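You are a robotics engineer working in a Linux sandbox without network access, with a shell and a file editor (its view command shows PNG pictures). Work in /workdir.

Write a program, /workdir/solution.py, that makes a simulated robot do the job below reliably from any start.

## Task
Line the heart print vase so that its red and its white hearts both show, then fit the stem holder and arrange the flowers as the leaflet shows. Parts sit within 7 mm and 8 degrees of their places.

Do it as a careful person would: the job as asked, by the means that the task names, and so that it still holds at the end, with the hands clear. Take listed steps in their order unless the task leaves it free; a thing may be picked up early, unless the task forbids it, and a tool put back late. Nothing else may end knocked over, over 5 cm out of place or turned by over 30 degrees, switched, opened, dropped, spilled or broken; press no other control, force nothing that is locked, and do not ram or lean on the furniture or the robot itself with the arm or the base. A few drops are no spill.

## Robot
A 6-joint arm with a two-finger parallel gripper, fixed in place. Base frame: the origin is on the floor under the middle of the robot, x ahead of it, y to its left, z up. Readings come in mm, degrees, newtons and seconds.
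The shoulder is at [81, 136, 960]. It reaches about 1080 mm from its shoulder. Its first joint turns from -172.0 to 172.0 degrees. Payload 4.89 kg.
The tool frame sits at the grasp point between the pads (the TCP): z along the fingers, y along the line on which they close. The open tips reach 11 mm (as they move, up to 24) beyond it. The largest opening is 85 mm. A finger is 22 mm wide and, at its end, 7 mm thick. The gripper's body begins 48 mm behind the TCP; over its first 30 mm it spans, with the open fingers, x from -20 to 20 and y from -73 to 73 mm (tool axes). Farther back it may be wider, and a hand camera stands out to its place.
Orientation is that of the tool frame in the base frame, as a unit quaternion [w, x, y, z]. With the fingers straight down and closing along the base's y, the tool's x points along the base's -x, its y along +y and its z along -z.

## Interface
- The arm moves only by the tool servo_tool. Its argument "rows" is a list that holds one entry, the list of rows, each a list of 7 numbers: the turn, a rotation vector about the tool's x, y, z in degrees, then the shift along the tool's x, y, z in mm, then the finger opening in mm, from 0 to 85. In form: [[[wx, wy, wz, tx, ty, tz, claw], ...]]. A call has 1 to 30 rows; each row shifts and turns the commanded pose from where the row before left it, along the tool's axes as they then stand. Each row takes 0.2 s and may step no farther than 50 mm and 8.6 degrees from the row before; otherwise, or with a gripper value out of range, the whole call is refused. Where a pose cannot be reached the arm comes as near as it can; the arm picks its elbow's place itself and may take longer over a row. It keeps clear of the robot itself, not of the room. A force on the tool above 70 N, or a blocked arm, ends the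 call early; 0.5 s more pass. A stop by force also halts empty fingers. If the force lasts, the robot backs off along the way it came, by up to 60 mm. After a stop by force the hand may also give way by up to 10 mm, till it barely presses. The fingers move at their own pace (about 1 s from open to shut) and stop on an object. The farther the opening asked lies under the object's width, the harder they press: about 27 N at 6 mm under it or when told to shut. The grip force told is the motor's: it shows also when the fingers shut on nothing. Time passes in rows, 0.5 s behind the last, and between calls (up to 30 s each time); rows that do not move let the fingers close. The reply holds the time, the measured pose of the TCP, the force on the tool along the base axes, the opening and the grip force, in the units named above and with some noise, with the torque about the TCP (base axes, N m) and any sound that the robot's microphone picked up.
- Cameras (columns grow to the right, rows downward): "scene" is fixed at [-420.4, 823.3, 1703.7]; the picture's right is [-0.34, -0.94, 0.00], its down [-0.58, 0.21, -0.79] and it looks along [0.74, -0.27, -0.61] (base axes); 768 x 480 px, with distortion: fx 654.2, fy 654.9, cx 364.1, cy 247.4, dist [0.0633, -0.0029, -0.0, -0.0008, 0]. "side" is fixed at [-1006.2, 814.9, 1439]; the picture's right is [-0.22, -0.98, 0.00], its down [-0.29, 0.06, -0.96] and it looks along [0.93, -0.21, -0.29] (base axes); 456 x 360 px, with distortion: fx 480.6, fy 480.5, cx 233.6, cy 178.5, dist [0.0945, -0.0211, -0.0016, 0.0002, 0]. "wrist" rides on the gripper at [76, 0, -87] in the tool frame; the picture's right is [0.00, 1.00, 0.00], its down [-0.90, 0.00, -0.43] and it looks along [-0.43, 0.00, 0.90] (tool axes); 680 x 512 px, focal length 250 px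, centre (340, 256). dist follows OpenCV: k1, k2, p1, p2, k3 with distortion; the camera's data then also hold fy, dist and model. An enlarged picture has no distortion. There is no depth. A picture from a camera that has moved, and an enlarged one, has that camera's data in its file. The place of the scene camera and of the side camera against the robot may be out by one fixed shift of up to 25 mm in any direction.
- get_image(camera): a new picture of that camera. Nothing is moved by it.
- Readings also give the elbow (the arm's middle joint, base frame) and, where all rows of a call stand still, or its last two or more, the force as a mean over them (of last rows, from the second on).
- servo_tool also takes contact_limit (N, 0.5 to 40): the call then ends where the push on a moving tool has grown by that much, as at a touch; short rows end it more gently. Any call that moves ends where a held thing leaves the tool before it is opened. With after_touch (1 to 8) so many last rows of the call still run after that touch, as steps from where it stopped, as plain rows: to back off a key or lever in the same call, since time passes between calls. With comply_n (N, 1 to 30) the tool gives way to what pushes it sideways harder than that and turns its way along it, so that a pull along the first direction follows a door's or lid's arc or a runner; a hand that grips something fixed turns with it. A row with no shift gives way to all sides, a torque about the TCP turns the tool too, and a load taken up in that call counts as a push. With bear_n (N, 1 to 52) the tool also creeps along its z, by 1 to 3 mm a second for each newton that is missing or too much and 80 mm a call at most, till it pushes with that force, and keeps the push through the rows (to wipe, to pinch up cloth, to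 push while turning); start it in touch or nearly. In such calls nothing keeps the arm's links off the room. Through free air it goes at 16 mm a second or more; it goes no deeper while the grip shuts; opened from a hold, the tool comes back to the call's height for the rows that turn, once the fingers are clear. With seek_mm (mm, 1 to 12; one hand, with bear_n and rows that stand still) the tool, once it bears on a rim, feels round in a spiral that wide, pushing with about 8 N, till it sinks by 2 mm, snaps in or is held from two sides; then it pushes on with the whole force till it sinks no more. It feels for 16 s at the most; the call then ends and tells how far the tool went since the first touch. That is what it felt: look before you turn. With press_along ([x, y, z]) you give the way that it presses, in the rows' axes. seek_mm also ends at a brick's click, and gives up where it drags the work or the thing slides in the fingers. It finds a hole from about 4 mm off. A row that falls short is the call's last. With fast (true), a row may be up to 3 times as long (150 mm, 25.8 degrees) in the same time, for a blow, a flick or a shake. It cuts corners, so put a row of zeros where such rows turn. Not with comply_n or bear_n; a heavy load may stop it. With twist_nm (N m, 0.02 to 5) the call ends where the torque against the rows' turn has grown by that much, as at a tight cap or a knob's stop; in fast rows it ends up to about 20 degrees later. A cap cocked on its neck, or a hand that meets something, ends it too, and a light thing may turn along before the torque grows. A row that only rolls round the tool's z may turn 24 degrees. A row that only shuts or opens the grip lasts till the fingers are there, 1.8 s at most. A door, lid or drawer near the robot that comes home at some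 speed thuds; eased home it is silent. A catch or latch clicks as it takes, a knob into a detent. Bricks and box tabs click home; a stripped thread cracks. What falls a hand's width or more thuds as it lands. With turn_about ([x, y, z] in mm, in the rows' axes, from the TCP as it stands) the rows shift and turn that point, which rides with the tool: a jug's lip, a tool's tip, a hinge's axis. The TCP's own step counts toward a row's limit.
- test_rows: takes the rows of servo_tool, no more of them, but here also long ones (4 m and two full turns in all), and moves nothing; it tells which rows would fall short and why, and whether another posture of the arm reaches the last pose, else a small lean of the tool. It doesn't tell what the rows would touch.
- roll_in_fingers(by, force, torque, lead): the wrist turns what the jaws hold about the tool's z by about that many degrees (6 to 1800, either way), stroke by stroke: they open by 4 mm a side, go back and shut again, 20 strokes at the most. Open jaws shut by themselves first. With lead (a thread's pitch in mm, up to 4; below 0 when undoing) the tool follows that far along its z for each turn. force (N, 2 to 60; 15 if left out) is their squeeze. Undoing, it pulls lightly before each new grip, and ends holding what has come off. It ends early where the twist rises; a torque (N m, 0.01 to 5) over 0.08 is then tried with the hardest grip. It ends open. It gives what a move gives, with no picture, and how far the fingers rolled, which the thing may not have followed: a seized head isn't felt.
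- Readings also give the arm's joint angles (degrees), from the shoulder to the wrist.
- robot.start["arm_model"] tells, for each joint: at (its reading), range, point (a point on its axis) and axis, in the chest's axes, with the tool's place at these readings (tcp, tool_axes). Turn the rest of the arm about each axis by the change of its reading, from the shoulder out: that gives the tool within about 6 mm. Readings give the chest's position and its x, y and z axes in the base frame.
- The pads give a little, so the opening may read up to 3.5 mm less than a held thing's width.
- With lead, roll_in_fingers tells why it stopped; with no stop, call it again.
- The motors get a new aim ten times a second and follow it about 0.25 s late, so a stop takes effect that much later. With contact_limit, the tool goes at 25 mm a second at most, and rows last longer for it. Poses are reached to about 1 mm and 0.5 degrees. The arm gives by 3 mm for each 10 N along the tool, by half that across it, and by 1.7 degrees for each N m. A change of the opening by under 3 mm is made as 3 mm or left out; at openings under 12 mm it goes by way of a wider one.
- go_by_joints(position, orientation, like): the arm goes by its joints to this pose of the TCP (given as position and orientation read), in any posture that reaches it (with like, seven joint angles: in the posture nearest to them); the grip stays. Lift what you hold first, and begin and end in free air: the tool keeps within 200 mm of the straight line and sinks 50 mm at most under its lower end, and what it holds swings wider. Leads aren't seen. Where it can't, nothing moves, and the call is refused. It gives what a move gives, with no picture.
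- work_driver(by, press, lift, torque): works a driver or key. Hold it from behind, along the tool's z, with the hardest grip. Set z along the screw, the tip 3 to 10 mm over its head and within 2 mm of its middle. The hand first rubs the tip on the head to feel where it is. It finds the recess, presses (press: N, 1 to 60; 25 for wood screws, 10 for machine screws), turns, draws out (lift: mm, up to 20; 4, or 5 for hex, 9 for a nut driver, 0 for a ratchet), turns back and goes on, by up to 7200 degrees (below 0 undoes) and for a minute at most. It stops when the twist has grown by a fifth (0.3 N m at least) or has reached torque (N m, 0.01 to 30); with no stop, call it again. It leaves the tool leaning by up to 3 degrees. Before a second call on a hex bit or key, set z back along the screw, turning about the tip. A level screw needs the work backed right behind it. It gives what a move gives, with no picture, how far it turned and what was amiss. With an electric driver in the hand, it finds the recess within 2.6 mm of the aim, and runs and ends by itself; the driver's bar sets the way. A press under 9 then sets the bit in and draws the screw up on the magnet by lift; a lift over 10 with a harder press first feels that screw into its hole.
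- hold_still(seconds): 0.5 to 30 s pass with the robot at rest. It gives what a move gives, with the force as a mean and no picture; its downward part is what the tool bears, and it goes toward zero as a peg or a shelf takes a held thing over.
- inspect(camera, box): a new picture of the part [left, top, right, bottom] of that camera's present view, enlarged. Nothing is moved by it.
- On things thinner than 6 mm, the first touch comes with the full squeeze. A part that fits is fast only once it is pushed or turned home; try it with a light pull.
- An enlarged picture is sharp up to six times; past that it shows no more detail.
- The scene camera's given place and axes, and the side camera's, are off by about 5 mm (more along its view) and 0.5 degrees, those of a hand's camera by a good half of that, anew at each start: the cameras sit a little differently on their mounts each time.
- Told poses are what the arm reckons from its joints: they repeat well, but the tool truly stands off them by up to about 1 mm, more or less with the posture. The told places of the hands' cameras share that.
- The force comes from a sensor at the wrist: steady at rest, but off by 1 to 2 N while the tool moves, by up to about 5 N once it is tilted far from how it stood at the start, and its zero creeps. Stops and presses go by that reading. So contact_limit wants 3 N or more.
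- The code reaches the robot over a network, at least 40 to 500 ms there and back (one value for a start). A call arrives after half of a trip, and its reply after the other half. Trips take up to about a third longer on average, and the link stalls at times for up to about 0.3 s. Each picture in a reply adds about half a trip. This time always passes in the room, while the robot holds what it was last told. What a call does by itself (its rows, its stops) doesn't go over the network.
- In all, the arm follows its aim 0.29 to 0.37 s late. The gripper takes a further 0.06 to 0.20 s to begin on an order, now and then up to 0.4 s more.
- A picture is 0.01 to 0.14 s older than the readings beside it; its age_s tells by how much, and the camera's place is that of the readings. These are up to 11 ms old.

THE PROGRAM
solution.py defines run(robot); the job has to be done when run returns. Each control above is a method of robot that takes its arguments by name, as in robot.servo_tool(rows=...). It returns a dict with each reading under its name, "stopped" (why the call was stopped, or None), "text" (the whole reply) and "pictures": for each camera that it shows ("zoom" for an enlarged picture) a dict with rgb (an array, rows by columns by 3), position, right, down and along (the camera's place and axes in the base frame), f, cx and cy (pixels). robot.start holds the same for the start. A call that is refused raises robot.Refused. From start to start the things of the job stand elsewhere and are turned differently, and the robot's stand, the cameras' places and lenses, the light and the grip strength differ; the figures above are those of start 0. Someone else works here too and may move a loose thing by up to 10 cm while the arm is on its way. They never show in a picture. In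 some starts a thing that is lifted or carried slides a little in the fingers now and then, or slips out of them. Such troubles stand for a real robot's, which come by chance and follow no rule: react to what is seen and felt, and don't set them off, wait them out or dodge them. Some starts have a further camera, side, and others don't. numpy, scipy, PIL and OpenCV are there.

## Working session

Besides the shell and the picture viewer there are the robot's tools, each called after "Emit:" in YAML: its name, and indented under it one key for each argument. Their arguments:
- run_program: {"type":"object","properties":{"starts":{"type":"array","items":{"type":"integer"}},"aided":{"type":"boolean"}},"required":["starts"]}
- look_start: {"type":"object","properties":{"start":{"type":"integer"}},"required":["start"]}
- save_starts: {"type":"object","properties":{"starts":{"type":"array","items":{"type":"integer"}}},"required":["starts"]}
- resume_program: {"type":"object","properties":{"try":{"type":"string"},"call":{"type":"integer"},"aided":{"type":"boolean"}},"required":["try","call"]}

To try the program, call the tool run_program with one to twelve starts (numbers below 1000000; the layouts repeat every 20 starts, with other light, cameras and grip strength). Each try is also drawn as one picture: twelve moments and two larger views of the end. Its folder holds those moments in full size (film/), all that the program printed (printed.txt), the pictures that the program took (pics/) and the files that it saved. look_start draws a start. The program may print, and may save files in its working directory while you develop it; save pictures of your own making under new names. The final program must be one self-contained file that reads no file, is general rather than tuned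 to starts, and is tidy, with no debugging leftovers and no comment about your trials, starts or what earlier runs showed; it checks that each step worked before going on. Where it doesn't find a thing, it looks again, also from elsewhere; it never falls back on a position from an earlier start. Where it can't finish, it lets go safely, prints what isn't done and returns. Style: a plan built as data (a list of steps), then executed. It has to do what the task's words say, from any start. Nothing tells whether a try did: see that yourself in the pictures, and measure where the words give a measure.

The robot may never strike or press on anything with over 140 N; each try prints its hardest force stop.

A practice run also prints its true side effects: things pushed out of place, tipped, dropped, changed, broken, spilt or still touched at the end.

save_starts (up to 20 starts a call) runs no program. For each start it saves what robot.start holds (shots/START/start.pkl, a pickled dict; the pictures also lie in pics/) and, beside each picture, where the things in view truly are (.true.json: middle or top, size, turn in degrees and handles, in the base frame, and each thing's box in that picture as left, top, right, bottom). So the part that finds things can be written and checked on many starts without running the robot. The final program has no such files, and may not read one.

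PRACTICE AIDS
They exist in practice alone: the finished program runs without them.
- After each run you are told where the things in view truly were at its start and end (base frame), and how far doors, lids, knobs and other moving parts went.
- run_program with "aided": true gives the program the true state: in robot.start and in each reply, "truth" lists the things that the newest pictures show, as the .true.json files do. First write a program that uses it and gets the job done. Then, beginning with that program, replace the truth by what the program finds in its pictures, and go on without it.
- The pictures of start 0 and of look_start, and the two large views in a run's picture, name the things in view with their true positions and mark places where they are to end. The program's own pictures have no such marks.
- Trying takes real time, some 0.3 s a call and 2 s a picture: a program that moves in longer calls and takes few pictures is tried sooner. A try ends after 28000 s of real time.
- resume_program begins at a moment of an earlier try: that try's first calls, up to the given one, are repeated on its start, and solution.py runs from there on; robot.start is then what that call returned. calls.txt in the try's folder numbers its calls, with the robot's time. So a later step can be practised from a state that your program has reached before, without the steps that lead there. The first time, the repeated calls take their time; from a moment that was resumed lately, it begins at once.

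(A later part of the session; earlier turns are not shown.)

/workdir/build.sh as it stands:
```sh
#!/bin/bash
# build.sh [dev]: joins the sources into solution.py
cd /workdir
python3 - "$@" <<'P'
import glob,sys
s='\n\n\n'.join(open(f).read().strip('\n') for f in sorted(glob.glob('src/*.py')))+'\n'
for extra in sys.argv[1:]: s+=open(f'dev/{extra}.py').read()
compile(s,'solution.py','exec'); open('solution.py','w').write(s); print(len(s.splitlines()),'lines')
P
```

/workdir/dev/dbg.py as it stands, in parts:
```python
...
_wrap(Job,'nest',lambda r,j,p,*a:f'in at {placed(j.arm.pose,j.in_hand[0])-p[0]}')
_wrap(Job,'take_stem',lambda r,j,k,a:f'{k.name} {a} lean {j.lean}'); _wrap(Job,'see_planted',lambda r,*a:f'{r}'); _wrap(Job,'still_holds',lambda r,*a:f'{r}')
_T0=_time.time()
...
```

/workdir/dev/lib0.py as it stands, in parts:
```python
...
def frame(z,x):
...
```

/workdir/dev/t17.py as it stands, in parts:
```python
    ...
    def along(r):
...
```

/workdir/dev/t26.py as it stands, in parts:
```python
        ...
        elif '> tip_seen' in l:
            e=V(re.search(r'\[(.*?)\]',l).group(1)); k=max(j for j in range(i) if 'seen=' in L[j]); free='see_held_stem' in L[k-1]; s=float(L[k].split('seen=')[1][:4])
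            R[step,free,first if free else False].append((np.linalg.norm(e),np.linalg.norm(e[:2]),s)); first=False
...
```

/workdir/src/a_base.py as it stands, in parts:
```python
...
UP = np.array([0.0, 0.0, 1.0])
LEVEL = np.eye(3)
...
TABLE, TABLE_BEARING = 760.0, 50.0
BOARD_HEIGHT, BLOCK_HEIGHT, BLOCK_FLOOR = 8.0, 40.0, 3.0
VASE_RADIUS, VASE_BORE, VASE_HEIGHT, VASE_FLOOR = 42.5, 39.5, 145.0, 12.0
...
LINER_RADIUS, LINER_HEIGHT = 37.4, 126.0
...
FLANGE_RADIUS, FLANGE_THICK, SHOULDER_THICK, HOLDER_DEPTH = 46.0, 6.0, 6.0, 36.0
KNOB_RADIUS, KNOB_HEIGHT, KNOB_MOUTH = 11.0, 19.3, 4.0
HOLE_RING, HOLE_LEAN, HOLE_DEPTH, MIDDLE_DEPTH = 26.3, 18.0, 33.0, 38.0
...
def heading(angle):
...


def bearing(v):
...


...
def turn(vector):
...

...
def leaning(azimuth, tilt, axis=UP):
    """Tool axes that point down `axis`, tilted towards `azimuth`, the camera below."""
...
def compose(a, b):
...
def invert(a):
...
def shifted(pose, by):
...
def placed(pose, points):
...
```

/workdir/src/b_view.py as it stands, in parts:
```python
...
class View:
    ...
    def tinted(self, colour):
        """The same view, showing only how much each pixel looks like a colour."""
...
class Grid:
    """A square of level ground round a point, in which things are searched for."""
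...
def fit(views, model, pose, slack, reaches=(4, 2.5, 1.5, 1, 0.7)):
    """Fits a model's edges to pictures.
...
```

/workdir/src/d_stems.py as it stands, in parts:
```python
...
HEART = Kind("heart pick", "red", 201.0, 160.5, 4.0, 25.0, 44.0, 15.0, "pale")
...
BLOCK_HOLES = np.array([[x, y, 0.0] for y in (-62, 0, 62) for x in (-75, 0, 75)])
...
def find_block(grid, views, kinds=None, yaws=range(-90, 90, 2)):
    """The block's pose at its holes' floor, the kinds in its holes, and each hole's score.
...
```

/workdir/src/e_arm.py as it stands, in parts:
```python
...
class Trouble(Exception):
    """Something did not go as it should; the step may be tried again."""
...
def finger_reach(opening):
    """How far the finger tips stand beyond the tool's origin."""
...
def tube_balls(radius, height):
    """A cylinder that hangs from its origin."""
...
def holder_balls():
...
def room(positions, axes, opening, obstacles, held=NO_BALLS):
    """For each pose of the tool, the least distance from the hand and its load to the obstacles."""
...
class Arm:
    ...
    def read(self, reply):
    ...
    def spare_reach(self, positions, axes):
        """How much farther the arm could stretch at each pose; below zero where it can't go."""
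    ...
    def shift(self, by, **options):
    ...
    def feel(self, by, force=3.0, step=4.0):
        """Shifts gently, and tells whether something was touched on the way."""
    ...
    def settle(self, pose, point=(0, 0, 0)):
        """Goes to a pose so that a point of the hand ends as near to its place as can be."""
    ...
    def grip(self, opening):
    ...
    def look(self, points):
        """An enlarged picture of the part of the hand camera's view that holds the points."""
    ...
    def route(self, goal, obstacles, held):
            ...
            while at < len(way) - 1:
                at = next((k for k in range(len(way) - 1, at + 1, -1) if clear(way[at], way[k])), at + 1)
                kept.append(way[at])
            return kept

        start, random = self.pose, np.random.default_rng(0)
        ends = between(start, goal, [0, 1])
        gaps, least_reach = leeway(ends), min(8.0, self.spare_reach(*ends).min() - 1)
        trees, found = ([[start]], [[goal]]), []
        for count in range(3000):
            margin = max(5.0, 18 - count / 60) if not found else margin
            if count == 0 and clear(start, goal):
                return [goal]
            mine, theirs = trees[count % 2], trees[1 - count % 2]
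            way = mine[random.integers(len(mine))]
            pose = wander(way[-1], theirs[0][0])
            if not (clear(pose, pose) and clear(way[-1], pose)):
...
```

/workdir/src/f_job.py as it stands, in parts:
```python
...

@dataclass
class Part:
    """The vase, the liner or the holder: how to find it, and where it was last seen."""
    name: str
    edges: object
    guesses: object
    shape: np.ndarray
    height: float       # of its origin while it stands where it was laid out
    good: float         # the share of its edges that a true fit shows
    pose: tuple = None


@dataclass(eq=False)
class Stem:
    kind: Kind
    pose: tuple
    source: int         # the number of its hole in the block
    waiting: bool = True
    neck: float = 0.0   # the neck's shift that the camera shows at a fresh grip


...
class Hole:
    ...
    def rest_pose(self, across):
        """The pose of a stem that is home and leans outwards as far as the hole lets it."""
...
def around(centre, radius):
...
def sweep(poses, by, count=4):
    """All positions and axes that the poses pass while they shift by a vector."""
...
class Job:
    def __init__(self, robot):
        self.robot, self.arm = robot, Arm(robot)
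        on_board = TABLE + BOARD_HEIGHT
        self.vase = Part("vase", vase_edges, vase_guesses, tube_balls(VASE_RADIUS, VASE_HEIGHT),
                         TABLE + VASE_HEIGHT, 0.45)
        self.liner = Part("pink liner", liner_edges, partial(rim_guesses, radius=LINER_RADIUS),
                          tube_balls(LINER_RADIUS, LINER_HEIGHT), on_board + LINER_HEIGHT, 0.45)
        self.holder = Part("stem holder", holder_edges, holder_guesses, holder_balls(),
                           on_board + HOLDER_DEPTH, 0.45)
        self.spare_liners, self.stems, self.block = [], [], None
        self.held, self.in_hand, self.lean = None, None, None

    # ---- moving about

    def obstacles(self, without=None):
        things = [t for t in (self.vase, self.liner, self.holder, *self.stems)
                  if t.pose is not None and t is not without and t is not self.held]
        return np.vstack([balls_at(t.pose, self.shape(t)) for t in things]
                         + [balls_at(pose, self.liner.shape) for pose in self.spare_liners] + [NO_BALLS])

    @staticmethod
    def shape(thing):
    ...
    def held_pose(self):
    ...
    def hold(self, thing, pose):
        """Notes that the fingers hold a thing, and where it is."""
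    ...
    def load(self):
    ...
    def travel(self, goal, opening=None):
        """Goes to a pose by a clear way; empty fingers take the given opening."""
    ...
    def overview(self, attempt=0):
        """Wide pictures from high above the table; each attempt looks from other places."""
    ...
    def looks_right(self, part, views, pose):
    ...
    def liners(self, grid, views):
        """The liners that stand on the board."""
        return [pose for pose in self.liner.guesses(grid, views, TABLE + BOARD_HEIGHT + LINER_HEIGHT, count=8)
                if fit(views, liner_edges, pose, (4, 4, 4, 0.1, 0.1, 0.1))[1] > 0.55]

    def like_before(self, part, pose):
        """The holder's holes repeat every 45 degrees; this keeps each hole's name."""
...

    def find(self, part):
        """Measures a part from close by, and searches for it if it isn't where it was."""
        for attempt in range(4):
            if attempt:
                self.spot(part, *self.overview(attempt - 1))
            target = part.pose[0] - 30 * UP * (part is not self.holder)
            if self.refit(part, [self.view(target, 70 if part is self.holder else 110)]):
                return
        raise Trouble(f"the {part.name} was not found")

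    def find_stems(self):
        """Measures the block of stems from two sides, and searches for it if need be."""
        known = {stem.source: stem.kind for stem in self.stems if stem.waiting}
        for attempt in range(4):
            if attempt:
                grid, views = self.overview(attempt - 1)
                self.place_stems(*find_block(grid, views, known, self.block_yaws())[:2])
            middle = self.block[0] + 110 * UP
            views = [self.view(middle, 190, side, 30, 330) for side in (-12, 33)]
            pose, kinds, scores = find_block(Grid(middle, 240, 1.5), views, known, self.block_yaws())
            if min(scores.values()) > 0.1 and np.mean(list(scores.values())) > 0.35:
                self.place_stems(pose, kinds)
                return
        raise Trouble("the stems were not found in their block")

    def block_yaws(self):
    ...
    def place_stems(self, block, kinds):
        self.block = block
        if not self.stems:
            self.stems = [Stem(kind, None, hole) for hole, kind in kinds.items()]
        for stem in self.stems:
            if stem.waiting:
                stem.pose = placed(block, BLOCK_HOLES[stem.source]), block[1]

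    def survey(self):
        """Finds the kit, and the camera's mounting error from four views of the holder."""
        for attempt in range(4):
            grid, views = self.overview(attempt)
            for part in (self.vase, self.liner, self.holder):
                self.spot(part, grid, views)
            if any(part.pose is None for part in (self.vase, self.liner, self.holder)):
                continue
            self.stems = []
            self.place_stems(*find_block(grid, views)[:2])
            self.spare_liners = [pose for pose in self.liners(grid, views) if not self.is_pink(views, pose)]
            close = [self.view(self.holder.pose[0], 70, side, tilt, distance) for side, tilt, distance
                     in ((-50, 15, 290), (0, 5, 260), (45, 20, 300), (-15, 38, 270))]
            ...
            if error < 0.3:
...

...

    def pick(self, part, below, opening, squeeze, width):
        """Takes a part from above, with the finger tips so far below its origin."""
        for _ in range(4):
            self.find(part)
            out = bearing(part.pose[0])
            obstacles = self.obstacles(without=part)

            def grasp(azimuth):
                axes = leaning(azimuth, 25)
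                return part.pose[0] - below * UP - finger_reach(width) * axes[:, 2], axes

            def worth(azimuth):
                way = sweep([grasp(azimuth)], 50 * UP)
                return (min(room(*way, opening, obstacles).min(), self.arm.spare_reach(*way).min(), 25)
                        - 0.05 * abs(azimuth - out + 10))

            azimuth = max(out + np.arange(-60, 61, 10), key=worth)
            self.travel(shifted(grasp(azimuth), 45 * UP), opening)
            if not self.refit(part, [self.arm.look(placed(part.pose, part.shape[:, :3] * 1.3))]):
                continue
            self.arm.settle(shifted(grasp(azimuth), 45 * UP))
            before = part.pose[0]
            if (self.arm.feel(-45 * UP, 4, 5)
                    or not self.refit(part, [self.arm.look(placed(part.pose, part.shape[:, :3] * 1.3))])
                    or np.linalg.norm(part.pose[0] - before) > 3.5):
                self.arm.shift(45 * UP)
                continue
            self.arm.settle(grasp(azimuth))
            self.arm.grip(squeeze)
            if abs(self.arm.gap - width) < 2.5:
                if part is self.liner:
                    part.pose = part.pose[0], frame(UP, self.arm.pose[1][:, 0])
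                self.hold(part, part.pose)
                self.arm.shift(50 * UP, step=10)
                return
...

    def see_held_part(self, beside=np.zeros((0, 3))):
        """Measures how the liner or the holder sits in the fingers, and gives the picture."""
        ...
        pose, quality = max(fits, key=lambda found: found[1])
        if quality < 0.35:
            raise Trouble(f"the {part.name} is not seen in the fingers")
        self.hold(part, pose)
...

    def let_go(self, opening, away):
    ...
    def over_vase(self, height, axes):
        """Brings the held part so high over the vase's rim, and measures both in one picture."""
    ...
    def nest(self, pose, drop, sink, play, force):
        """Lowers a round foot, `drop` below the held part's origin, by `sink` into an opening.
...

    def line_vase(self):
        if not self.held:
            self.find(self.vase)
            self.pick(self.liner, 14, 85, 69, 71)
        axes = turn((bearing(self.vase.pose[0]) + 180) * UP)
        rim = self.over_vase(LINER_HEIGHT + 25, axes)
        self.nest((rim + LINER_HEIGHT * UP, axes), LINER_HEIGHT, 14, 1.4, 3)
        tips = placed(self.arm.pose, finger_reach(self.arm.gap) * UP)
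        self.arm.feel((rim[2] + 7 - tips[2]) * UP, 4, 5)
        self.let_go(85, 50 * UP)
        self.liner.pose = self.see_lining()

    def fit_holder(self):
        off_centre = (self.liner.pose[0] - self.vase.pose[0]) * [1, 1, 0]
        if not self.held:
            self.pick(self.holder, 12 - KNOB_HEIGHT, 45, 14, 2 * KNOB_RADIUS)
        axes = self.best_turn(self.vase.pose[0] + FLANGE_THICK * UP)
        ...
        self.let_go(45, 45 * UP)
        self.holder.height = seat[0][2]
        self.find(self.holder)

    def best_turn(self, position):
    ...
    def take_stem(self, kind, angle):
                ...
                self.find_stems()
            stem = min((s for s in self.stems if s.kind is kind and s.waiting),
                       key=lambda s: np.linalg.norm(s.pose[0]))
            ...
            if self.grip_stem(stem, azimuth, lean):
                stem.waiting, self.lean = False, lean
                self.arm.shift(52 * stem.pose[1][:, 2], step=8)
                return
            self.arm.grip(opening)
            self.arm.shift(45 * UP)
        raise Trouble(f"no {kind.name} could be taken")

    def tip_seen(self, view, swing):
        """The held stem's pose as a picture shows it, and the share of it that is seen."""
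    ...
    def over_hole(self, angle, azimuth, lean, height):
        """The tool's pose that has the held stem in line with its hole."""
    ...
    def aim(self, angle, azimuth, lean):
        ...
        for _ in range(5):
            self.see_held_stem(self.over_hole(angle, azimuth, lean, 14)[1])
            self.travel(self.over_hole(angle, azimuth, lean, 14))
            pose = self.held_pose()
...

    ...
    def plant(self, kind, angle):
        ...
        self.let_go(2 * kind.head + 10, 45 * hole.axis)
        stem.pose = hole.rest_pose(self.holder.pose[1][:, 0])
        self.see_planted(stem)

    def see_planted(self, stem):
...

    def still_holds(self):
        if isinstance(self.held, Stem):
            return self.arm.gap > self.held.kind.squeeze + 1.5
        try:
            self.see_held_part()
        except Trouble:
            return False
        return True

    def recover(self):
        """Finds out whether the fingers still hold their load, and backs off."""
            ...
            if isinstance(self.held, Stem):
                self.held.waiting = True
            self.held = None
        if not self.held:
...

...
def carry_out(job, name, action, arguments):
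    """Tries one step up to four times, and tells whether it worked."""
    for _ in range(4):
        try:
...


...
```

```bash
cd /workdir && sed -n 113,123p runs/033_start49/log.txt | cut -c1-200; grep -n 'grip<grip_stem\|left the tool' runs/033_start49/log.txt | cut -c1-150; python3 dev/summ.py 033 | cut -c1-330
```

```text
       > fit holder_edges [306.7 764.1 803.7] d[ 0.  -0.2 -0.3] turn[ 0.  -0.  -0.1] q=0.89 
       > fit holder_edges [306.7 764.1 803.7] d[ 1.   0.8 -0.3] turn[0.  0.  1.7] q=0.88 
 49   65.1 settle<pick<fit_holder             1 [301.1 755.2 832.5] F [ 1.3 -0.7  1.6] g 45.1 0.2  
 50   67.0 grip<pick<fit_holder               3 [301.1 755.2 832.5] F [ 1.1 -0.3  1.6] g 21.6 27.3  
 51   69.0 pick<fit_holder                    6 [300.9 755.2 882.2] F [ 0.9 -0.5  0.3] g 21.6 27.2  
       > best_turn yaw -40 (1.9s)
       > route [ 540.  636. 1032.] [546. 650. 995.] 
 52   72.5 travel<over_vase<fit_holder        10 [386.4 711.8 936.6] F [ 1.  -0.7  1.4] g 13.9 0.0 stopped in row 3: the held thing left the tool; the commanded pose is  
!!! Slipped('it slipped out of the fingers')
 53   73.8 grip<recover                       3 [386.6 711.7 936.7] F [ 0.9 -0.8  1.2] g 13.9 0.0  
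 54        look<see_held_part<still_holds     inspect [234, 174, 443, 332]
68: 26   34.1 grip<pick<line_vase                3 [382.8 827.7 894.7] F [ 0.9 -0.9  1.5] g 70.0 3.2 stopped in row 3: the held thing left the tool; t
120: 52   72.5 travel<over_vase<fit_holder        10 [386.4 711.8 936.6] F [ 1.  -0.7  1.4] g 13.9 0.0 stopped in row 3: the held thing left the tool;
198: 86  119.4 grip<grip_stem<take_stem           3 [691.9 522.8 959.5] F [ 1.  -0.7  2.4] g 49.6 16.0  
636:253  317.0 travel<view<find                   6 [ 625.3  341.1 1085. ] F [ 0.7 -0.6  1.6] g 43.6 0.1 stopped in row 6: the held thing left the too
033_start43 |0 o o o B |1 lip0.48 n2(-0.0,-0.7) |2 lip0.51 n1(-0.6,-0.1) n1(-0.3,0.2) |3 B F3 d37 |4 |5 d34 |6 d33 |7 F6 d33 |8 d33 |9 H9? d48 |10 H6 F6 d34 |11 LEFT !!! Slipped('it slipped out of the fingers') |11 B o o o B B o o o B B o o o B B !!! Trouble('the stems were not found in their block') |11 !!! Trouble('the arm did
033_start46 |0 o o o B |1 lip0.41 n2(0.1,-1.4) |2 lip0.52 n1(1.0,-0.4) n7(-0.8,0.2) |3 B d38 |4 |5 d34 |6 d34 |7 d34 |8 d33 |9 H48 d40 |10 d34 |11 d34 |12 F5 H4 H8 d3 F7 H8 H5 d32 |13
033_start47 |0 o o o B |1 lip0.27 n1(-0.3,-0.6) |2 lip0.43 n1(-0.9,-0.3) n1(-0.0,-0.3) |3 B F4 F3 d-2 F3 d37 |4 |5 d33 |6 d32 |7 d33 |8 d33 |9 H3 d34 |10 d32 |11 F7 F9 d33 |12 d30 |13
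033_start49 |0 o o o B |1 lip0.31 n1(0.2,0.6) |2 LEFT !!! Slipped('it slipped out of the fingers') |2 !!! Trouble('the stem holder is not seen in the fingers') |2 lip0.49 n1(-1.3,-0.4) n1(2.1,3.0) |3 B o o o o o o F5 !!! Trouble('the heart pick could not be brought over its hole') |3 !!! Trouble('the heart pick could not be brou
033_start51 |0 o o o B |1 lip0.28 n1(-0.1,-0.1) |2 lip0.55 n1(-0.8,0.2) n1(0.2,0.1) |3 B d39 |4 |5 d33 |6 d33 |7 d34 |8 d33 |9 H10 H6 d37 |10 d33 |11 d33 |12 d34 |13
033_start52 |0 o o o B |1 lip0.33 n1(-0.5,-0.1) |2 lip0.52 n1(-0.1,-0.2) n1(0.0,0.3) |3 B d38 |4 |5 d33 |6 d33 |7 d34 |8 d33 |9 d34 |10 d32 |11 d33 |12 d33 |13
033_start53 |0 o o o B |1 lip0.39 n1(0.6,0.2) |2 lip0.46 n1(-0.1,-0.0) n1(0.2,-0.2) |3 B d-0 d37 |4 |5 d33 |6 d32 |7 d33 |8 d32 |9 d34 |10 d33 |11 d33 |12 d33 |13
    moved 20 pink card liner [-26.  16.   0.]
033_start54 |0 o o o B |1 lip0.47 n1(-0.9,-0.4) |2 lip0.55 n1(-0.2,-0.2) n2(-0.9,-0.2) |3 B F7 d37 |4 REGRIP |5 F3 d32 |6 d32 |7 d32 |8 d32 |9 d32 |10 d32 |11 d33 |12 F7 H5 F4 d32 |13
033_start55 |0 o o o B |1 lip0.36 n1(1.2,0.4) |2 lip0.53 n1(-0.1,-0.0) n1(0.2,0.2) |3 B d37 |4 |5 d33 |6 d33 |7 d33 |8 d33 |9 d34 |10 d33 |11 d34 |12 d33 |13
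033_start56 |0 o o o B |1 lip0.39 n1(-0.4,0.1) |2 lip0.47 n1(-0.4,-0.9) n1(-0.6,0.4) |3 B F3 d38 |4 |5 d35 |6 d34 |7 d33 |8 d34 |9 H51 d34 |10 d34 |11 d34 |12 d34 |13
033_start57 |0 o o o B |1 lip0.45 n1(0.8,0.2) |2 LEFT !!! Slipped('it slipped out of the fingers') |2 !!! Trouble('the stem holder is not seen in the fingers') |2 lip0.56 n1(1.2,-5.0) n1(1.7,4.7) |3 B F10 F3 d47 |4 !!! Trouble('the heart is not seen in the holder') |4 !!! Trouble('the heart is not seen in the holder') |4 !!! Tro
033_start58 |0 o o o B |1 lip0.39 n1(0.4,-0.8) |2 lip0.48 n1(0.1,-0.4) n1(-0.0,0.1) |3 B F3 F3 F4 d37 |4 |5 d33 |6 d33 |7 d33 |8 d32 |9 d33 |10 d33 |11 d33 |12 F6 F4 d34 |13
```

```bash
cd /workdir && grep -n -B4 'out of reach' runs/033_start43/log.txt | cut -c1-190 | head -24; cat > dev/t27.py <<'E'
import sys,glob,re,numpy as np,collections
R=collections.defaultdict(list)
for d in sorted(sum([glob.glob(f'runs/{a}*') for a in sys.argv[1:]],[])):
    if d[-2:] in('49','57','43'): continue
    L=open(d+'/log.txt').read().split('\n'); step=None; key=None; qs=[]
    for l in L+['  0 end x x']:
        if l.startswith('=== step'): step=int(l.split()[2])
        elif '> fit' in l: qs.append(float(re.search('q=([0-9.]+)',l).group(1))); nm=l.split()[2]
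        elif re.match(r' *\d+ ',l):
            if qs: R[key,nm].append(max(qs))
            qs=[]; key=(step,l.split()[1][:26])
for k in sorted(R,key=str):
    if k[0][0]: print(k,len(R[k]),np.percentile(R[k],[0,10,50]).round(2))
E
python3 dev/t27.py 032 033 030
```

```text
617-286  499.3 grip<recover                       3 [721.2 786.3 997.7] F [-1.4 -2.1  1.8] g 85.3 0.1  
618-287  502.1 feel<recover                       9 [ 721.5  787.2 1036.9] F [-1.2 -1.7  1.2] g 85.3 0.0  
619-=== step 11 plant ['red rose', 180] after call 287 wall 746s cpu 28s
620-       > route [ 757.  872. 1030.] [794. 899. 972.] 
621:288  504.3 travel<take_stem<plant             8 [ 731.7  813.3 1035.2] F [-0.9 -1.8  1.6] g 52.4 0.1   out of reach, approached as far as the arm can
622:!!! Trouble('the arm did not get there (out of reach)')
623-289  505.9 grip<recover                       3 [ 731.6  813.6 1034.7] F [-0.9 -1.5  1.7] g 52.1 0.2  
624-290  507.9 grip<recover                       3 [ 731.6  813.5 1034.7] F [-1.3 -1.4  1.7] g 72.1 0.1  
625:291  509.9 feel<recover                       9 [ 729.7  812.6 1047. ] F [-1.2 -1.5  1.5] g 72.1 0.0   out of reach, approached as far as the arm can
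626-=== step 11 plant ['red rose', 180] after call 291 wall 753s cpu 29s
627-       > route [788. 892. 983.] [794. 899. 972.] 
628:292  512.0 travel<take_stem<plant             4 [ 731.   812.9 1046.1] F [-1.5 -1.5  1.6] g 52.1 0.1   out of reach, approached as far as the arm can
629:!!! Trouble('the arm did not get there (out of reach)')
630-293  513.7 grip<recover                       3 [ 731.   812.9 1046. ] F [-1.3 -1.7  1.7] g 52.1 0.1  
631-294  515.8 grip<recover                       3 [ 731.   812.9 1046.1] F [-1.5 -1.7  1.5] g 72.1 0.0  
632:295  517.6 feel<recover                       9 [ 728.9  811.8 1058.5] F [-1.4 -1.9  1.3] g 72.1 0.0   out of reach, approached as far as the arm can
((1, 'look<pick<line_vase'), 'liner_edges') 54 [0.89 0.91 0.95]
((1, 'look<see_held_part<nest'), 'liner_edges') 10 [0.84 0.86 0.9 ]
((1, 'look<see_held_part<over_va'), 'liner_edges') 27 [0.72 0.86 0.93]
((1, 'look<see_lining<line_vase'), 'liner_outline') 26 [0.62 0.76 0.82]
((1, 'look<view<find'), 'liner_edges') 27 [0.72 0.78 0.86]
((1, 'look<view<find'), 'vase_edges') 57 [0.31 0.62 0.74]
((10, 'look<aim<plant'), 'holder_edges') 26 [0.63 0.68 0.77]
((11, 'look<aim<plant'), 'holder_edges') 30 [0.67 0.72 0.76]
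((12, 'look<aim<plant'), 'holder_edges') 34 [0.44 0.55 0.72]
((12, 'look<view<find'), 'holder_edges') 1 [0.81 0.81 0.81]
((2, 'look<pick<fit_holder'), 'holder_edges') 56 [0.74 0.84 0.93]
((2, 'look<see_held_part<fit_hol'), 'holder_edges') 27 [0.76 0.77 0.81]
((2, 'look<see_held_part<nest'), 'holder_edges') 25 [0.77 0.78 0.81]
((2, 'look<see_held_part<over_va'), 'holder_edges') 26 [0.76 0.77 0.81]
((2, 'look<view<find'), 'holder_edges') 54 [0.85 0.91 0.96]
((3, 'look<aim<plant'), 'holder_edges') 30 [0.48 0.64 0.8 ]
((3, 'look<see_standing<take_ste'), 'heart_edges') 26 [0.92 0.95 0.98]
((4, 'look<see_standing<square_h'), 'heart_edges') 29 [0.54 0.95 0.97]
((5, 'look<aim<plant'), 'holder_edges') 25 [0.75 0.83 0.94]
((6, 'look<aim<plant'), 'holder_edges') 25 [0.81 0.84 0.88]
((7, 'look<aim<plant'), 'holder_edges') 25 [0.71 0.78 0.85]
((8, 'look<aim<plant'), 'holder_edges') 25 [0.8  0.86 0.9 ]
((9, 'look<aim<plant'), 'holder_edges') 31 [0.62 0.65 0.76]
```

```bash
cd /workdir && cp -r src dev/src_036 && python3 - <<'E'
import re
p='src/f_job.py'; s=open(p).read()
def rep(a,b,n=1):
    global s
    assert s.count(a)==n,(s.count(a),a)
    s=s.replace(a,b)
def repdef(name,new):
    """replace a method of Job"""
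    global s
    m=re.search(r'^    def %s\(.*?(?=^    def |^    # ---- |^    @|^\n\n# -----)'%name,s,re.S|re.M)
    s=s[:m.start()]+(new.strip('\n')+'\n\n' if new else '')+s[m.end():]
rep('''@dataclass
class Part:''','''@dataclass(eq=False)
class Part:''')
rep('''    height: float       # of its origin while it stands where it was laid out
    good: float         # the share of its edges that a true fit shows
''','''    heights: list       # that its origin has on whatever it may stand on, the likeliest first
''')
rep('''        on_board = TABLE + BOARD_HEIGHT
        self.vase = Part("vase", vase_edges, vase_guesses, tube_balls(VASE_RADIUS, VASE_HEIGHT),
                         TABLE + VASE_HEIGHT, 0.45)
        self.liner = Part("pink liner", liner_edges, partial(rim_guesses, radius=LINER_RADIUS),
                          tube_balls(LINER_RADIUS, LINER_HEIGHT), on_board + LINER_HEIGHT, 0.45)
        self.holder = Part("stem holder", holder_edges, holder_guesses, holder_balls(),
                           on_board + HOLDER_DEPTH, 0.45)
        self.spare_liners, self.stems, self.block = [], [], None
        self.held, self.in_hand, self.lean = None, None, None
''','''        grounds = TABLE + BOARD_HEIGHT, TABLE
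        seats = SEAT, SEAT + SHOULDER_THICK
        self.vase = Part("vase", vase_edges, vase_guesses, tube_balls(VASE_RADIUS, VASE_HEIGHT),
                         [TABLE + VASE_HEIGHT])
        self.liner = Part("pink liner", liner_edges, partial(rim_guesses, radius=LINER_RADIUS),
                          tube_balls(LINER_RADIUS, LINER_HEIGHT), [z + LINER_HEIGHT for z in grounds])
        self.holder = Part("stem holder", holder_edges, holder_guesses, holder_balls(),
                           [*(z + HOLDER_DEPTH for z in grounds), *seats])
        self.spare_liners, self.stems, self.block = [], [], None
        self.assembled = []     # what moves along with the holder
        self.held, self.in_hand, self.lean, self.sure = None, None, None, False
''')
repdef('spot','''
    def spot(self, part, grid, views, heights):
        """Takes the likeliest place of a part in wide pictures as its own, if there is one."""
        guesses = [next((guess for guess in part.guesses(grid, views, z, count=8)
                         if self.looks_right(part, views, guess)), None) for z in heights]
        guesses = [guess for guess in guesses if guess is not None]
        if len(guesses) > 1:
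            guesses.sort(key=lambda guess: -fit(views, part.edges, guess, (3, 3, 0.5, 0.1, 0.1, 3))[1])
        if guesses:
            self.place(part, self.like_before(part, guesses[0]))
''')
rep("self.liner.guesses(grid, views, TABLE + BOARD_HEIGHT + LINER_HEIGHT, count=8)","self.liner.guesses(grid, views, self.liner.heights[0], count=8)")
repdef('refit','''
    def place(self, part, pose):
        if part is self.holder:
            for thing in self.assembled:
                thing.pose = compose(pose, compose(invert(part.pose), thing.pose))
        part.pose = pose

    def refit(self, part, views, heights=None):
        """Measures a part in close pictures, and tells whether it was there."""
        slack = (3, 3, 0.5, 0.1, 0.1, 3 if part is self.holder else 0.01)
        fits = []
        for z in heights or part.heights[:1]:
            start = np.append(part.pose[0][:2], z), part.pose[1]
            for guess in [start] + part.guesses(Grid(part.pose[0], 45, 0.8), views, z, count=1):
                pose, quality = fit(views, part.edges, self.like_before(part, guess), slack, (2, 1.2, 0.8))
                fits.append((quality - 0.05 * (z != part.heights[0]), z, pose))
        quality, z, pose = max(fits, key=lambda found: found[0])
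        if quality < 0.45 or not self.looks_right(part, views, pose):
            return False
        part.heights.sort(key=lambda height: abs(height - z))
        self.place(part, pose)
        return True
''')
repdef('find','''
    def find(self, part):
        """Measures a part from close by, and searches for it if it isn't where it was."""
        for attempt in range(4):
            if attempt:
                self.spot(part, *self.overview(attempt - 1), part.heights)
            target = part.pose[0] - 30 * UP * (part is not self.holder)
            if self.refit(part, [self.view(target, 70 if part is self.holder else 110)], part.heights):
                return
        raise Trouble(f"the {part.name} was not found")
''')
repdef('find_stems','''
    def find_stems(self):
        """Measures the block of stems from two sides, and searches for it if need be."""
        known = {stem.source: stem.kind for stem in self.stems if stem.waiting}
        yaws = bearing(self.block[1][:, 0]) + np.array(sorted(range(-45, 46), key=abs))
        for attempt in range(4):
            guess = find_block(*self.overview(attempt - 1), known, yaws)[0] if attempt else self.block
            middle = guess[0] + 110 * UP
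            views = [self.view(middle, 190, side, 30, 330) for side in (-12, 33)]
            pose, kinds, scores = find_block(Grid(middle, 240, 1.5), views, known, yaws)
            if min(scores.values()) > 0.1 and np.mean(list(scores.values())) > 0.35:
                self.place_stems(pose, kinds)
                return
        raise Trouble("the stems were not found in their block")
''')
repdef('block_yaws','')
rep("                self.spot(part, grid, views)\n","                self.spot(part, grid, views, part.heights[:1])\n")
repdef('pick','''
    def pick(self, part, below, opening, squeeze, width):
        """Takes a part from above, with the finger tips so far below its origin."""
        def grasp(azimuth):
            axes = leaning(azimuth, 25)
            return part.pose[0] - below * UP - finger_reach(width) * axes[:, 2], axes

        def worth(azimuth):
            way = sweep([grasp(azimuth)], 50 * UP)
            return (min(room(*way, opening, obstacles).min(), self.arm.spare_reach(*way).min(), 25)
                    - 0.05 * abs(azimuth - out + 10))

        def check(allowed):
            before = part.pose[0]
            view = self.arm.look(placed(part.pose, part.shape[:, :3] * 1.3))
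            if not self.refit(part, [view]) or np.linalg.norm(part.pose[0] - before) > allowed:
                raise Trouble(f"the {part.name} is not where it was")

        out, obstacles = bearing(part.pose[0]), self.obstacles(without=part)
        azimuth = max(out + np.arange(-60, 61, 10), key=worth)
        self.travel(shifted(grasp(azimuth), 45 * UP), opening)
        check(15)
        self.arm.settle(shifted(grasp(azimuth), 45 * UP))
        if self.arm.feel(-45 * UP, 4, 5):
            raise Trouble("something is in the fingers' way")
        check(3.5)
        self.arm.settle(grasp(azimuth))
        self.arm.grip(squeeze)
        if abs(self.arm.gap - width) > 2.5:
            raise Trouble(f"the {part.name} is not between the fingers")
        self.hold(part, part.pose)
        self.arm.shift(50 * UP, step=10)
''')
rep("        if quality < 0.35:\n","        if quality < 0.55:\n")
repdef('see_lining','''
    def is_lined(self):
        """Looks whether the liner stands in the vase, and measures it if so."""
        self.find(self.vase)
        seat = np.append(self.vase.pose[0][:2], TABLE + VASE_FLOOR + LINER_HEIGHT), LEVEL
        view = self.arm.look(around(seat[0] - 40 * UP, 90))
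        pose, quality = fit([view.tinted("pink")], liner_outline, seat, (2, 2, 0.5, 0.3, 0.3, 0.01))
        if quality > 0.4:
            self.liner.pose = pose
        return quality > 0.4

    def is_seated(self):
        """Looks whether the holder sits flush on the vase."""
        self.find(self.holder)
        off = self.holder.pose[0] - self.vase.pose[0] - FLANGE_THICK * UP
        return np.linalg.norm(off) < 8 and abs(off[2]) < 3
''')
repdef('line_vase','''
    def line_vase(self):
        if not self.held:
            if self.is_lined():
                return
            self.find(self.liner)
            self.pick(self.liner, 14, 85, 69, 71)
        axes = turn((bearing(self.vase.pose[0]) + 180) * UP)
        rim = self.over_vase(LINER_HEIGHT + 25, axes)
        self.nest((rim + LINER_HEIGHT * UP, axes), LINER_HEIGHT, 14, 1.4, 3)
        tips = placed(self.arm.pose, finger_reach(self.arm.gap) * UP)
        self.arm.feel((rim[2] + 7 - tips[2]) * UP, 4, 5)
        self.let_go(85, 50 * UP)
        if not self.is_lined():
            raise Trouble("the liner is not seen in the vase")
''')
rep('''        if not self.held:
            self.pick(self.holder, 12 - KNOB_HEIGHT, 45, 14, 2 * KNOB_RADIUS)
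''','''        self.assembled = []
        if not self.held:
            if self.is_seated():
                return
            self.pick(self.holder, 12 - KNOB_HEIGHT, 45, 14, 2 * KNOB_RADIUS)
'''.replace("        self.assembled = []\n",""))
rep('''        self.holder.height = seat[0][2]
        self.find(self.holder)
''','''        self.holder.heights.sort(key=lambda height: abs(height - SEAT))
        if not self.is_seated():
            raise Trouble("the holder is not flush with the vase")
''')
# stems
rep('''                self.arm.shift(52 * stem.pose[1][:, 2], step=8)
                return
''','''                self.arm.shift(52 * stem.pose[1][:, 2], step=8)
                self.sure = kind is not HEART and self.see_tip(7, 4)
                return
''')
repdef('see_held_stem','''
    def see_tip(self, swing, allowed):
        """Measures the held stem, and tells whether it was about where it was thought to be."""
        pose = self.held_pose()
        neck = placed(pose, (self.held.kind.neck + 10) * UP)
        found, seen = self.tip_seen(self.arm.look(np.vstack([around(pose[0], 1.7 * swing), neck])), swing)
        if seen > 0.8:
            self.hold(self.held, found)
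        return seen > 0.8 and np.linalg.norm(found[0] - pose[0]) < allowed

    def see_held_stem(self, axes):
        """Measures the held stem beside the vase, where nothing hides it, till two looks agree."""
        out = heading(bearing(self.holder.pose[0]))
        for ahead, side, swing in ((115, 60, 12), (115, 60, 35), (130, 35, 12), (115, 80, 12),
                                   (150, 60, 35), (150, 35, 12), (150, 10, 35), (150, 60, 12)):
            tip = self.holder.pose[0] - ahead * out + side * np.cross(UP, out) + 25 * UP
            pose = tip - axes @ self.in_hand[0], axes
            if room(*sweep([pose], 0, 1), self.arm.gap, self.obstacles(), self.load())[0] > 10:
                self.travel(pose)
                if self.see_tip(swing, 3):
                    return
        raise Trouble(f"the {self.held.kind.name} is not seen in the fingers")
''')
rep('''            self.see_held_stem(self.over_hole(angle, azimuth, lean, 14)[1])
''','''            if not self.sure:
                self.see_held_stem(leaning(azimuth, lean))
            self.sure = False
''')
rep('''        stem.pose = hole.rest_pose(self.holder.pose[1][:, 0])
''','''        stem.pose = hole.rest_pose(self.holder.pose[1][:, 0])
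        self.assembled = [self.vase, self.liner, *self.assembled[2:], stem]
''')
repdef('still_holds','''
    def still_holds(self):
        if self.held is not self.liner:
            return self.arm.gap > self.arm.opening + 1.5
        try:
            self.see_held_part()
        except Trouble:
            return False
        return True
''')
rep('"""Tries one step up to four times, and tells whether it worked."""\n    for _ in range(4):','"""Tries one step up to six times, and tells whether it worked."""\n    for _ in range(6):')
open(p,'w').write(s)
p='src/a_base.py'; s=open(p).read()
rep("KNOB_RADIUS, KNOB_HEIGHT","SEAT = TABLE + VASE_HEIGHT + FLANGE_THICK\nKNOB_RADIUS, KNOB_HEIGHT")
open(p,'w').write(s)
p='src/e_arm.py'; s=open(p).read()
rep('''        trees, found =''','''        if self.spare_reach(*goal) < -5:
            raise Trouble("that is out of reach")
        trees, found =''')
open(p,'w').write(s)
E
sed -i "s/_wrap(Job,'still_holds',lambda r,\*a:f'{r}')/_wrap(Job,'still_holds',lambda r,*a:f'{r}'); _wrap(Job,'is_lined',lambda r,*a:f'{r}'); _wrap(Job,'is_seated',lambda r,j:f'{r} {j.holder.pose[0]-j.vase.pose[0]}')/" dev/dbg.py
sed -i "s/free='see_held_stem' in L\[k-1\]/free='see_tip' in L[k-1]/" dev/summ.py dev/t26.py
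./build.sh dbg
```

```text
1653 lines
```

```bash
cd /workdir && cat > dev/ed.py <<'E'
import re
class Ed:
    def __init__(s,name): s.p=f'src/{name}.py'; s.s=open(s.p).read()
    def rep(s,a,b,n=1):
        assert s.s.count(a)==n,(s.s.count(a),a)
        s.s=s.s.replace(a,b); s.save()
    def meth(s,name,new):
        m=re.search(r'^    def %s\(.*?(?=^    def |^    # ---- |^    @|^\n\n# -----|^\n\n?\S|\Z)'%name,s.s,re.S|re.M)
        s.s=s.s[:m.start()]+(new.strip('\n')+'\n\n' if new else '')+s.s[m.end():]; s.save()
    def func(s,name,new):
        m=re.search(r'^def %s\(.*?(?=^\S|\Z)'%name,s.s,re.S|re.M)
        s.s=s.s[:m.start()]+(new.strip('\n')+'\n\n\n' if new else '')+s.s[m.end():]; s.save()
    def save(s): open(s.p,'w').write(re.sub(r'\n{4,}','\n\n\n',s.s))
E
python3 - <<'E'
import sys; sys.path.insert(0,'dev')
from ed import Ed
e=Ed('f_job')
e.rep('''        self.hold(part, part.pose)
        self.arm.shift(50 * UP, step=10)''','''        if part is self.liner:
            part.pose = part.pose[0], frame(UP, self.arm.pose[1][:, 0])
        self.hold(part, part.pose)
        self.arm.shift(50 * UP, step=10)''')
e.rep("        self.assembled = []     # what moves along with the holder\n","")
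e.rep("        self.assembled = [self.vase, self.liner, *self.assembled[2:], stem]\n","        stem.state = \"planted\"\n")
e.meth('place','''
    def place(self, part, pose):
        """Notes where a part is; the holder takes the arrangement along."""
        if part is self.holder and self.those("planted"):
            for thing in (self.vase, self.liner, *self.those("planted")):
                thing.pose = compose(pose, compose(invert(part.pose), thing.pose))
        part.pose = pose
''')
e.rep("    waiting: bool = True\n",'    state: str = "waiting"      # or "taken", "fallen", "planted"\n')
e.rep("for stem in self.stems if stem.waiting}",'for stem in self.those("waiting")}')
e.rep('''        for stem in self.stems:
            if stem.waiting:
                stem.pose = placed(block, BLOCK_HOLES[stem.source]), block[1]
''','''        for stem in self.those("waiting"):
            stem.pose = placed(block, BLOCK_HOLES[stem.source]), block[1]
''')
e.rep('''            stem = min((s for s in self.stems if s.kind is kind and s.waiting),''','''            stem = min((s for s in self.those("waiting") if s.kind is kind),''')
e.rep("stem.waiting, self.lean = False, lean",'stem.state, self.lean = "taken", lean')
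e.rep("                self.held.waiting = True\n",'                self.held.state = "waiting"\n')
e.rep('''    # ---- moving about
''','''    def those(self, state):
        return [stem for stem in self.stems if stem.state == state]

    # ---- moving about
''')
E
grep -n 'waiting' src/*.py | cut -c1-150; ./build.sh dbg
```

```text
src/f_job.py:19:    state: str = "waiting"      # or "taken", "fallen", "planted"
src/f_job.py:208:        known = {stem.source: stem.kind for stem in self.those("waiting")}
src/f_job.py:224:        for stem in self.those("waiting"):
src/f_job.py:504:            stem = min((s for s in self.those("waiting") if s.kind is kind),
src/f_job.py:681:                self.held.state = "waiting"
1657 lines
```

Emit:
run_program:
  starts: [49,57,59,60]

```text
start 49: the program ran to its end; ended at 434 s after 319 calls; force stops 0; side effects: none; picture: runs/037_start49/film.png
truly, at the start (base frame, mm): heart print vase middle [552.0, 660.0, 833.0], turned 51.0 degrees; pink card liner middle [388.0, 834.0, 831.0], turned -49.0 degrees; stem holder middle [308.0, 765.0, 796.0], turned -49.0 degrees; heart pick middle [697.0, 527.0, 864.0], turned -56.0 degrees; red rose middle [653.0, 590.0, 847.0], turned -56.0 degrees; white rosebud middle [551.0, 519.0, 831.0], turned -56.0 degrees; red rose middle [738.0, 466.0, 847.0], turned -56.0 degrees; pink rosebud middle [593.0, 458.0, 831.0], turned -56.0 degrees; red rose middle [603.0, 556.0, 848.0], turned -56.0 degrees; white rosebud middle [635.0, 397.0, 831.0], turned -56.0 degrees; red rose middle [685.0, 430.0, 848.0], turned -56.0 degrees; pink rosebud middle [643.0, 493.0, 831.0], turned -56.0 degrees
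truly, at the end (base frame, mm): heart print vase middle [552.0, 660.0, 833.0], turned 52.0 degrees; pink card liner middle [552.0, 660.0, 836.0], turned -40.0 degrees; stem holder middle [552.0, 660.0, 903.0], turned -40.0 degrees; heart pick middle [555.0, 660.0, 994.0], turned -40.0 degrees; red rose middle [525.0, 625.0, 960.0], turned -51.0 degrees; white rosebud middle [514.0, 655.0, 944.0], turned -52.0 degrees; red rose middle [517.0, 686.0, 960.0], turned -59.0 degrees; pink rosebud middle [550.0, 698.0, 944.0], turned -117.0 degrees; red rose middle [585.0, 632.0, 960.0], turned -41.0 degrees; white rosebud middle [590.0, 663.0, 944.0], turned 44.0 degrees; red rose middle [580.0, 693.0, 960.0], turned -37.0 degrees; pink rosebud middle [554.0, 622.0, 944.0], turned -100.0 degrees
truly, parts that move: butterfly box flap turns from 0 (shut) to 95 (open) degrees: -0 at the start, -0 to -0 on the way, -0 at the end
All done.

start 57: the program ran to its end; ended at 199 s after 133 calls; force stops 0; side effects: none; picture: runs/037_start57/film.png
truly, at the start (base frame, mm): heart print vase middle [479.0, 688.0, 833.0], turned 24.0 degrees; pink card liner middle [377.0, 841.0, 831.0], turned -58.0 degrees; stem holder middle [287.0, 785.0, 796.0], turned -58.0 degrees; heart pick middle [699.0, 544.0, 864.0], turned -50.0 degrees; red rose middle [649.0, 602.0, 847.0], turned -50.0 degrees; white rosebud middle [555.0, 522.0, 831.0], turned -50.0 degrees; red rose middle [746.0, 487.0, 847.0], turned -50.0 degrees; pink rosebud middle [603.0, 465.0, 830.0], turned -50.0 degrees; red rose middle [602.0, 564.0, 848.0], turned -50.0 degrees; white rosebud middle [651.0, 408.0, 830.0], turned -50.0 degrees; red rose middle [697.0, 447.0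, 848.0], turned -50.0 degrees; pink rosebud middle [649.0, 505.0, 831.0], turned -50.0 degrees
truly, at the end (base frame, mm): heart print vase middle [479.0, 688.0, 833.0], turned 23.0 degrees; pink card liner middle [480.0, 688.0, 836.0], turned -74.0 degrees; stem holder middle [480.0, 689.0, 903.0], turned -37.0 degrees; heart pick middle [481.0, 690.0, 994.0], turned -30.0 degrees; red rose middle [649.0, 602.0, 847.0], turned -50.0 degrees; white rosebud middle [555.0, 522.0, 831.0], turned -50.0 degrees; red rose middle [746.0, 487.0, 847.0], turned -50.0 degrees; pink rosebud middle [602.0, 465.0, 830.0], turned -50.0 degrees; red rose middle [602.0, 564.0, 848.0], turned -50.0 degrees; white rosebud middle [651.0, 408.0, 830.0], turned -50.0 degrees; red rose middle [697.0, 447.0, 848.0], turned -50.0 degrees; pink rosebud middle [649.0, 505.0, 831.0], turned -50.0 degrees; leaflet middle [760.0, 703.0, 893.0], turned -45.0 degrees
truly, parts that move: butterfly box flap turns from 0 (shut) to 95 (open) degrees: -0 at the start, -0 to -0 on the way, -0 at the end
Trying to line the vase with the pink liner: the pink liner is not where it was.
Trying to square the heart with the holes: the heart is not seen in the holder.
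Trying to square the heart with the holes: the heart is not seen in the holder.
Trying to square the heart with the holes: the heart is not seen in the holder.
Trying to square the heart with the holes: the heart is not seen in the holder.
Trying to square the heart with the holes: the heart is not seen in the holder.
Trying to square the heart with the holes: the heart is not seen in the holder.
Not done: square the heart with the holes; put a white rosebud in the hole at 45 degrees; put a white rosebud in the hole at 225 degrees; put a pink rosebud in the hole at 135 degrees; put a pink rosebud in the hole at 315 degrees; put a red rose in the hole at 90 degrees; put a red rose in the hole at 0 degrees; put a red rose in the hole at 180 degrees; put a red rose in the hole at 270 degrees; take the hand clear

start 59: the program ran to its end; ended at 383 s after 260 calls; force stops 0; side effects: none; picture: runs/037_start59/film.png
truly, at the start (base frame, mm): heart print vase middle [503.0, 702.0, 833.0], turned 71.0 degrees; pink card liner middle [422.0, 839.0, 831.0], turned -44.0 degrees; stem holder middle [349.0, 762.0, 796.0], turned -44.0 degrees; heart pick middle [680.0, 538.0, 864.0], turned -42.0 degrees; red rose middle [622.0, 588.0, 847.0], turned -42.0 degrees; white rosebud middle [541.0, 494.0, 831.0], turned -42.0 degrees; red rose middle [735.0, 488.0, 847.0], turned -42.0 degrees; pink rosebud middle [596.0, 446.0, 831.0], turned -42.0 degrees; red rose middle [582.0, 542.0, 848.0], turned -42.0 degrees; white rosebud middle [652.0, 396.0, 831.0], turned -42.0 degrees; red rose middle [693.0, 441.0, 848.0], turned -42.0 degrees; pink rosebud middle [636.0, 491.0, 831.0], turned -42.0 degrees
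truly, at the end (base frame, mm): heart print vase middle [503.0, 702.0, 833.0], turned 71.0 degrees; pink card liner middle [503.0, 702.0, 836.0], turned -44.0 degrees; stem holder middle [503.0, 702.0, 903.0], turned -36.0 degrees; heart pick middle [504.0, 699.0, 994.0], turned -36.0 degrees; red rose middle [467.0, 726.0, 960.0], turned -82.0 degrees; white rosebud middle [541.0, 707.0, 944.0], turned 44.0 degrees; red rose middle [476.0, 667.0, 960.0], turned -80.0 degrees; pink rosebud middle [497.0, 740.0, 944.0], turned -82.0 degrees; red rose middle [528.0, 737.0, 960.0], turned -40.0 degrees; white rosebud middle [465.0, 696.0, 944.0], turned -47.0 degrees; red rose middle [537.0, 675.0, 960.0], turned 23.0 degrees; pink rosebud middle [507.0, 664.0, 944.0], turned 24.0 degrees
truly, parts that move: butterfly box flap turns from 0 (shut) to 95 (open) degrees: -0 at the start, -0 to -0 on the way, -0 at the end
All done.

start 60: the program ran to its end; ended at 435 s after 276 calls; force stops 0; side effects: none; picture: runs/037_start60/film.png
truly, at the start (base frame, mm): heart print vase middle [543.0, 657.0, 833.0], turned 38.0 degrees; pink card liner middle [411.0, 837.0, 831.0], turned -41.0 degrees; stem holder middle [341.0, 757.0, 796.0], turned -41.0 degrees; heart pick middle [683.0, 542.0, 864.0], turned -40.0 degrees; red rose middle [624.0, 590.0, 847.0], turned -40.0 degrees; white rosebud middle [545.0, 494.0, 831.0], turned -40.0 degrees; red rose middle [740.0, 494.0, 847.0], turned -40.0 degrees; pink rosebud middle [602.0, 447.0, 831.0], turned -40.0 degrees; red rose middle [585.0, 543.0, 848.0], turned -40.0 degrees; white rosebud middle [660.0, 399.0, 831.0], turned -40.0 degrees; red rose middle [699.0, 446.0,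 848.0], turned -40.0 degrees; pink rosebud middle [641.0, 494.0, 831.0], turned -40.0 degrees
truly, at the end (base frame, mm): heart print vase middle [543.0, 657.0, 833.0], turned 38.0 degrees; pink card liner middle [543.0, 657.0, 836.0], turned -46.0 degrees; stem holder middle [544.0, 657.0, 903.0], turned -39.0 degrees; heart pick middle [544.0, 657.0, 994.0], turned -39.0 degrees; red rose middle [509.0, 684.0, 960.0], turned -135.0 degrees; white rosebud middle [582.0, 661.0, 944.0], turned 43.0 degrees; red rose middle [515.0, 624.0, 960.0], turned -73.0 degrees; pink rosebud middle [540.0, 695.0, 944.0], turned -100.0 degrees; red rose middle [572.0, 691.0, 960.0], turned -61.0 degrees; white rosebud middle [506.0, 652.0, 944.0], turned -57.0 degrees; red rose middle [576.0, 628.0, 960.0], turned 26.0 degrees; pink rosebud middle [546.0, 619.0, 944.0], turned 19.0 degrees
truly, parts that move: butterfly box flap turns from 0 (shut) to 95 (open) degrees: -0 at the start, -0 to -0 on the way, -0 at the end; easel strut turns from 0 (shut) to 45 (open) degrees: 45.2 at the start, 45.2 to 45.2 on the way, 45.2 at the end
All done.
```

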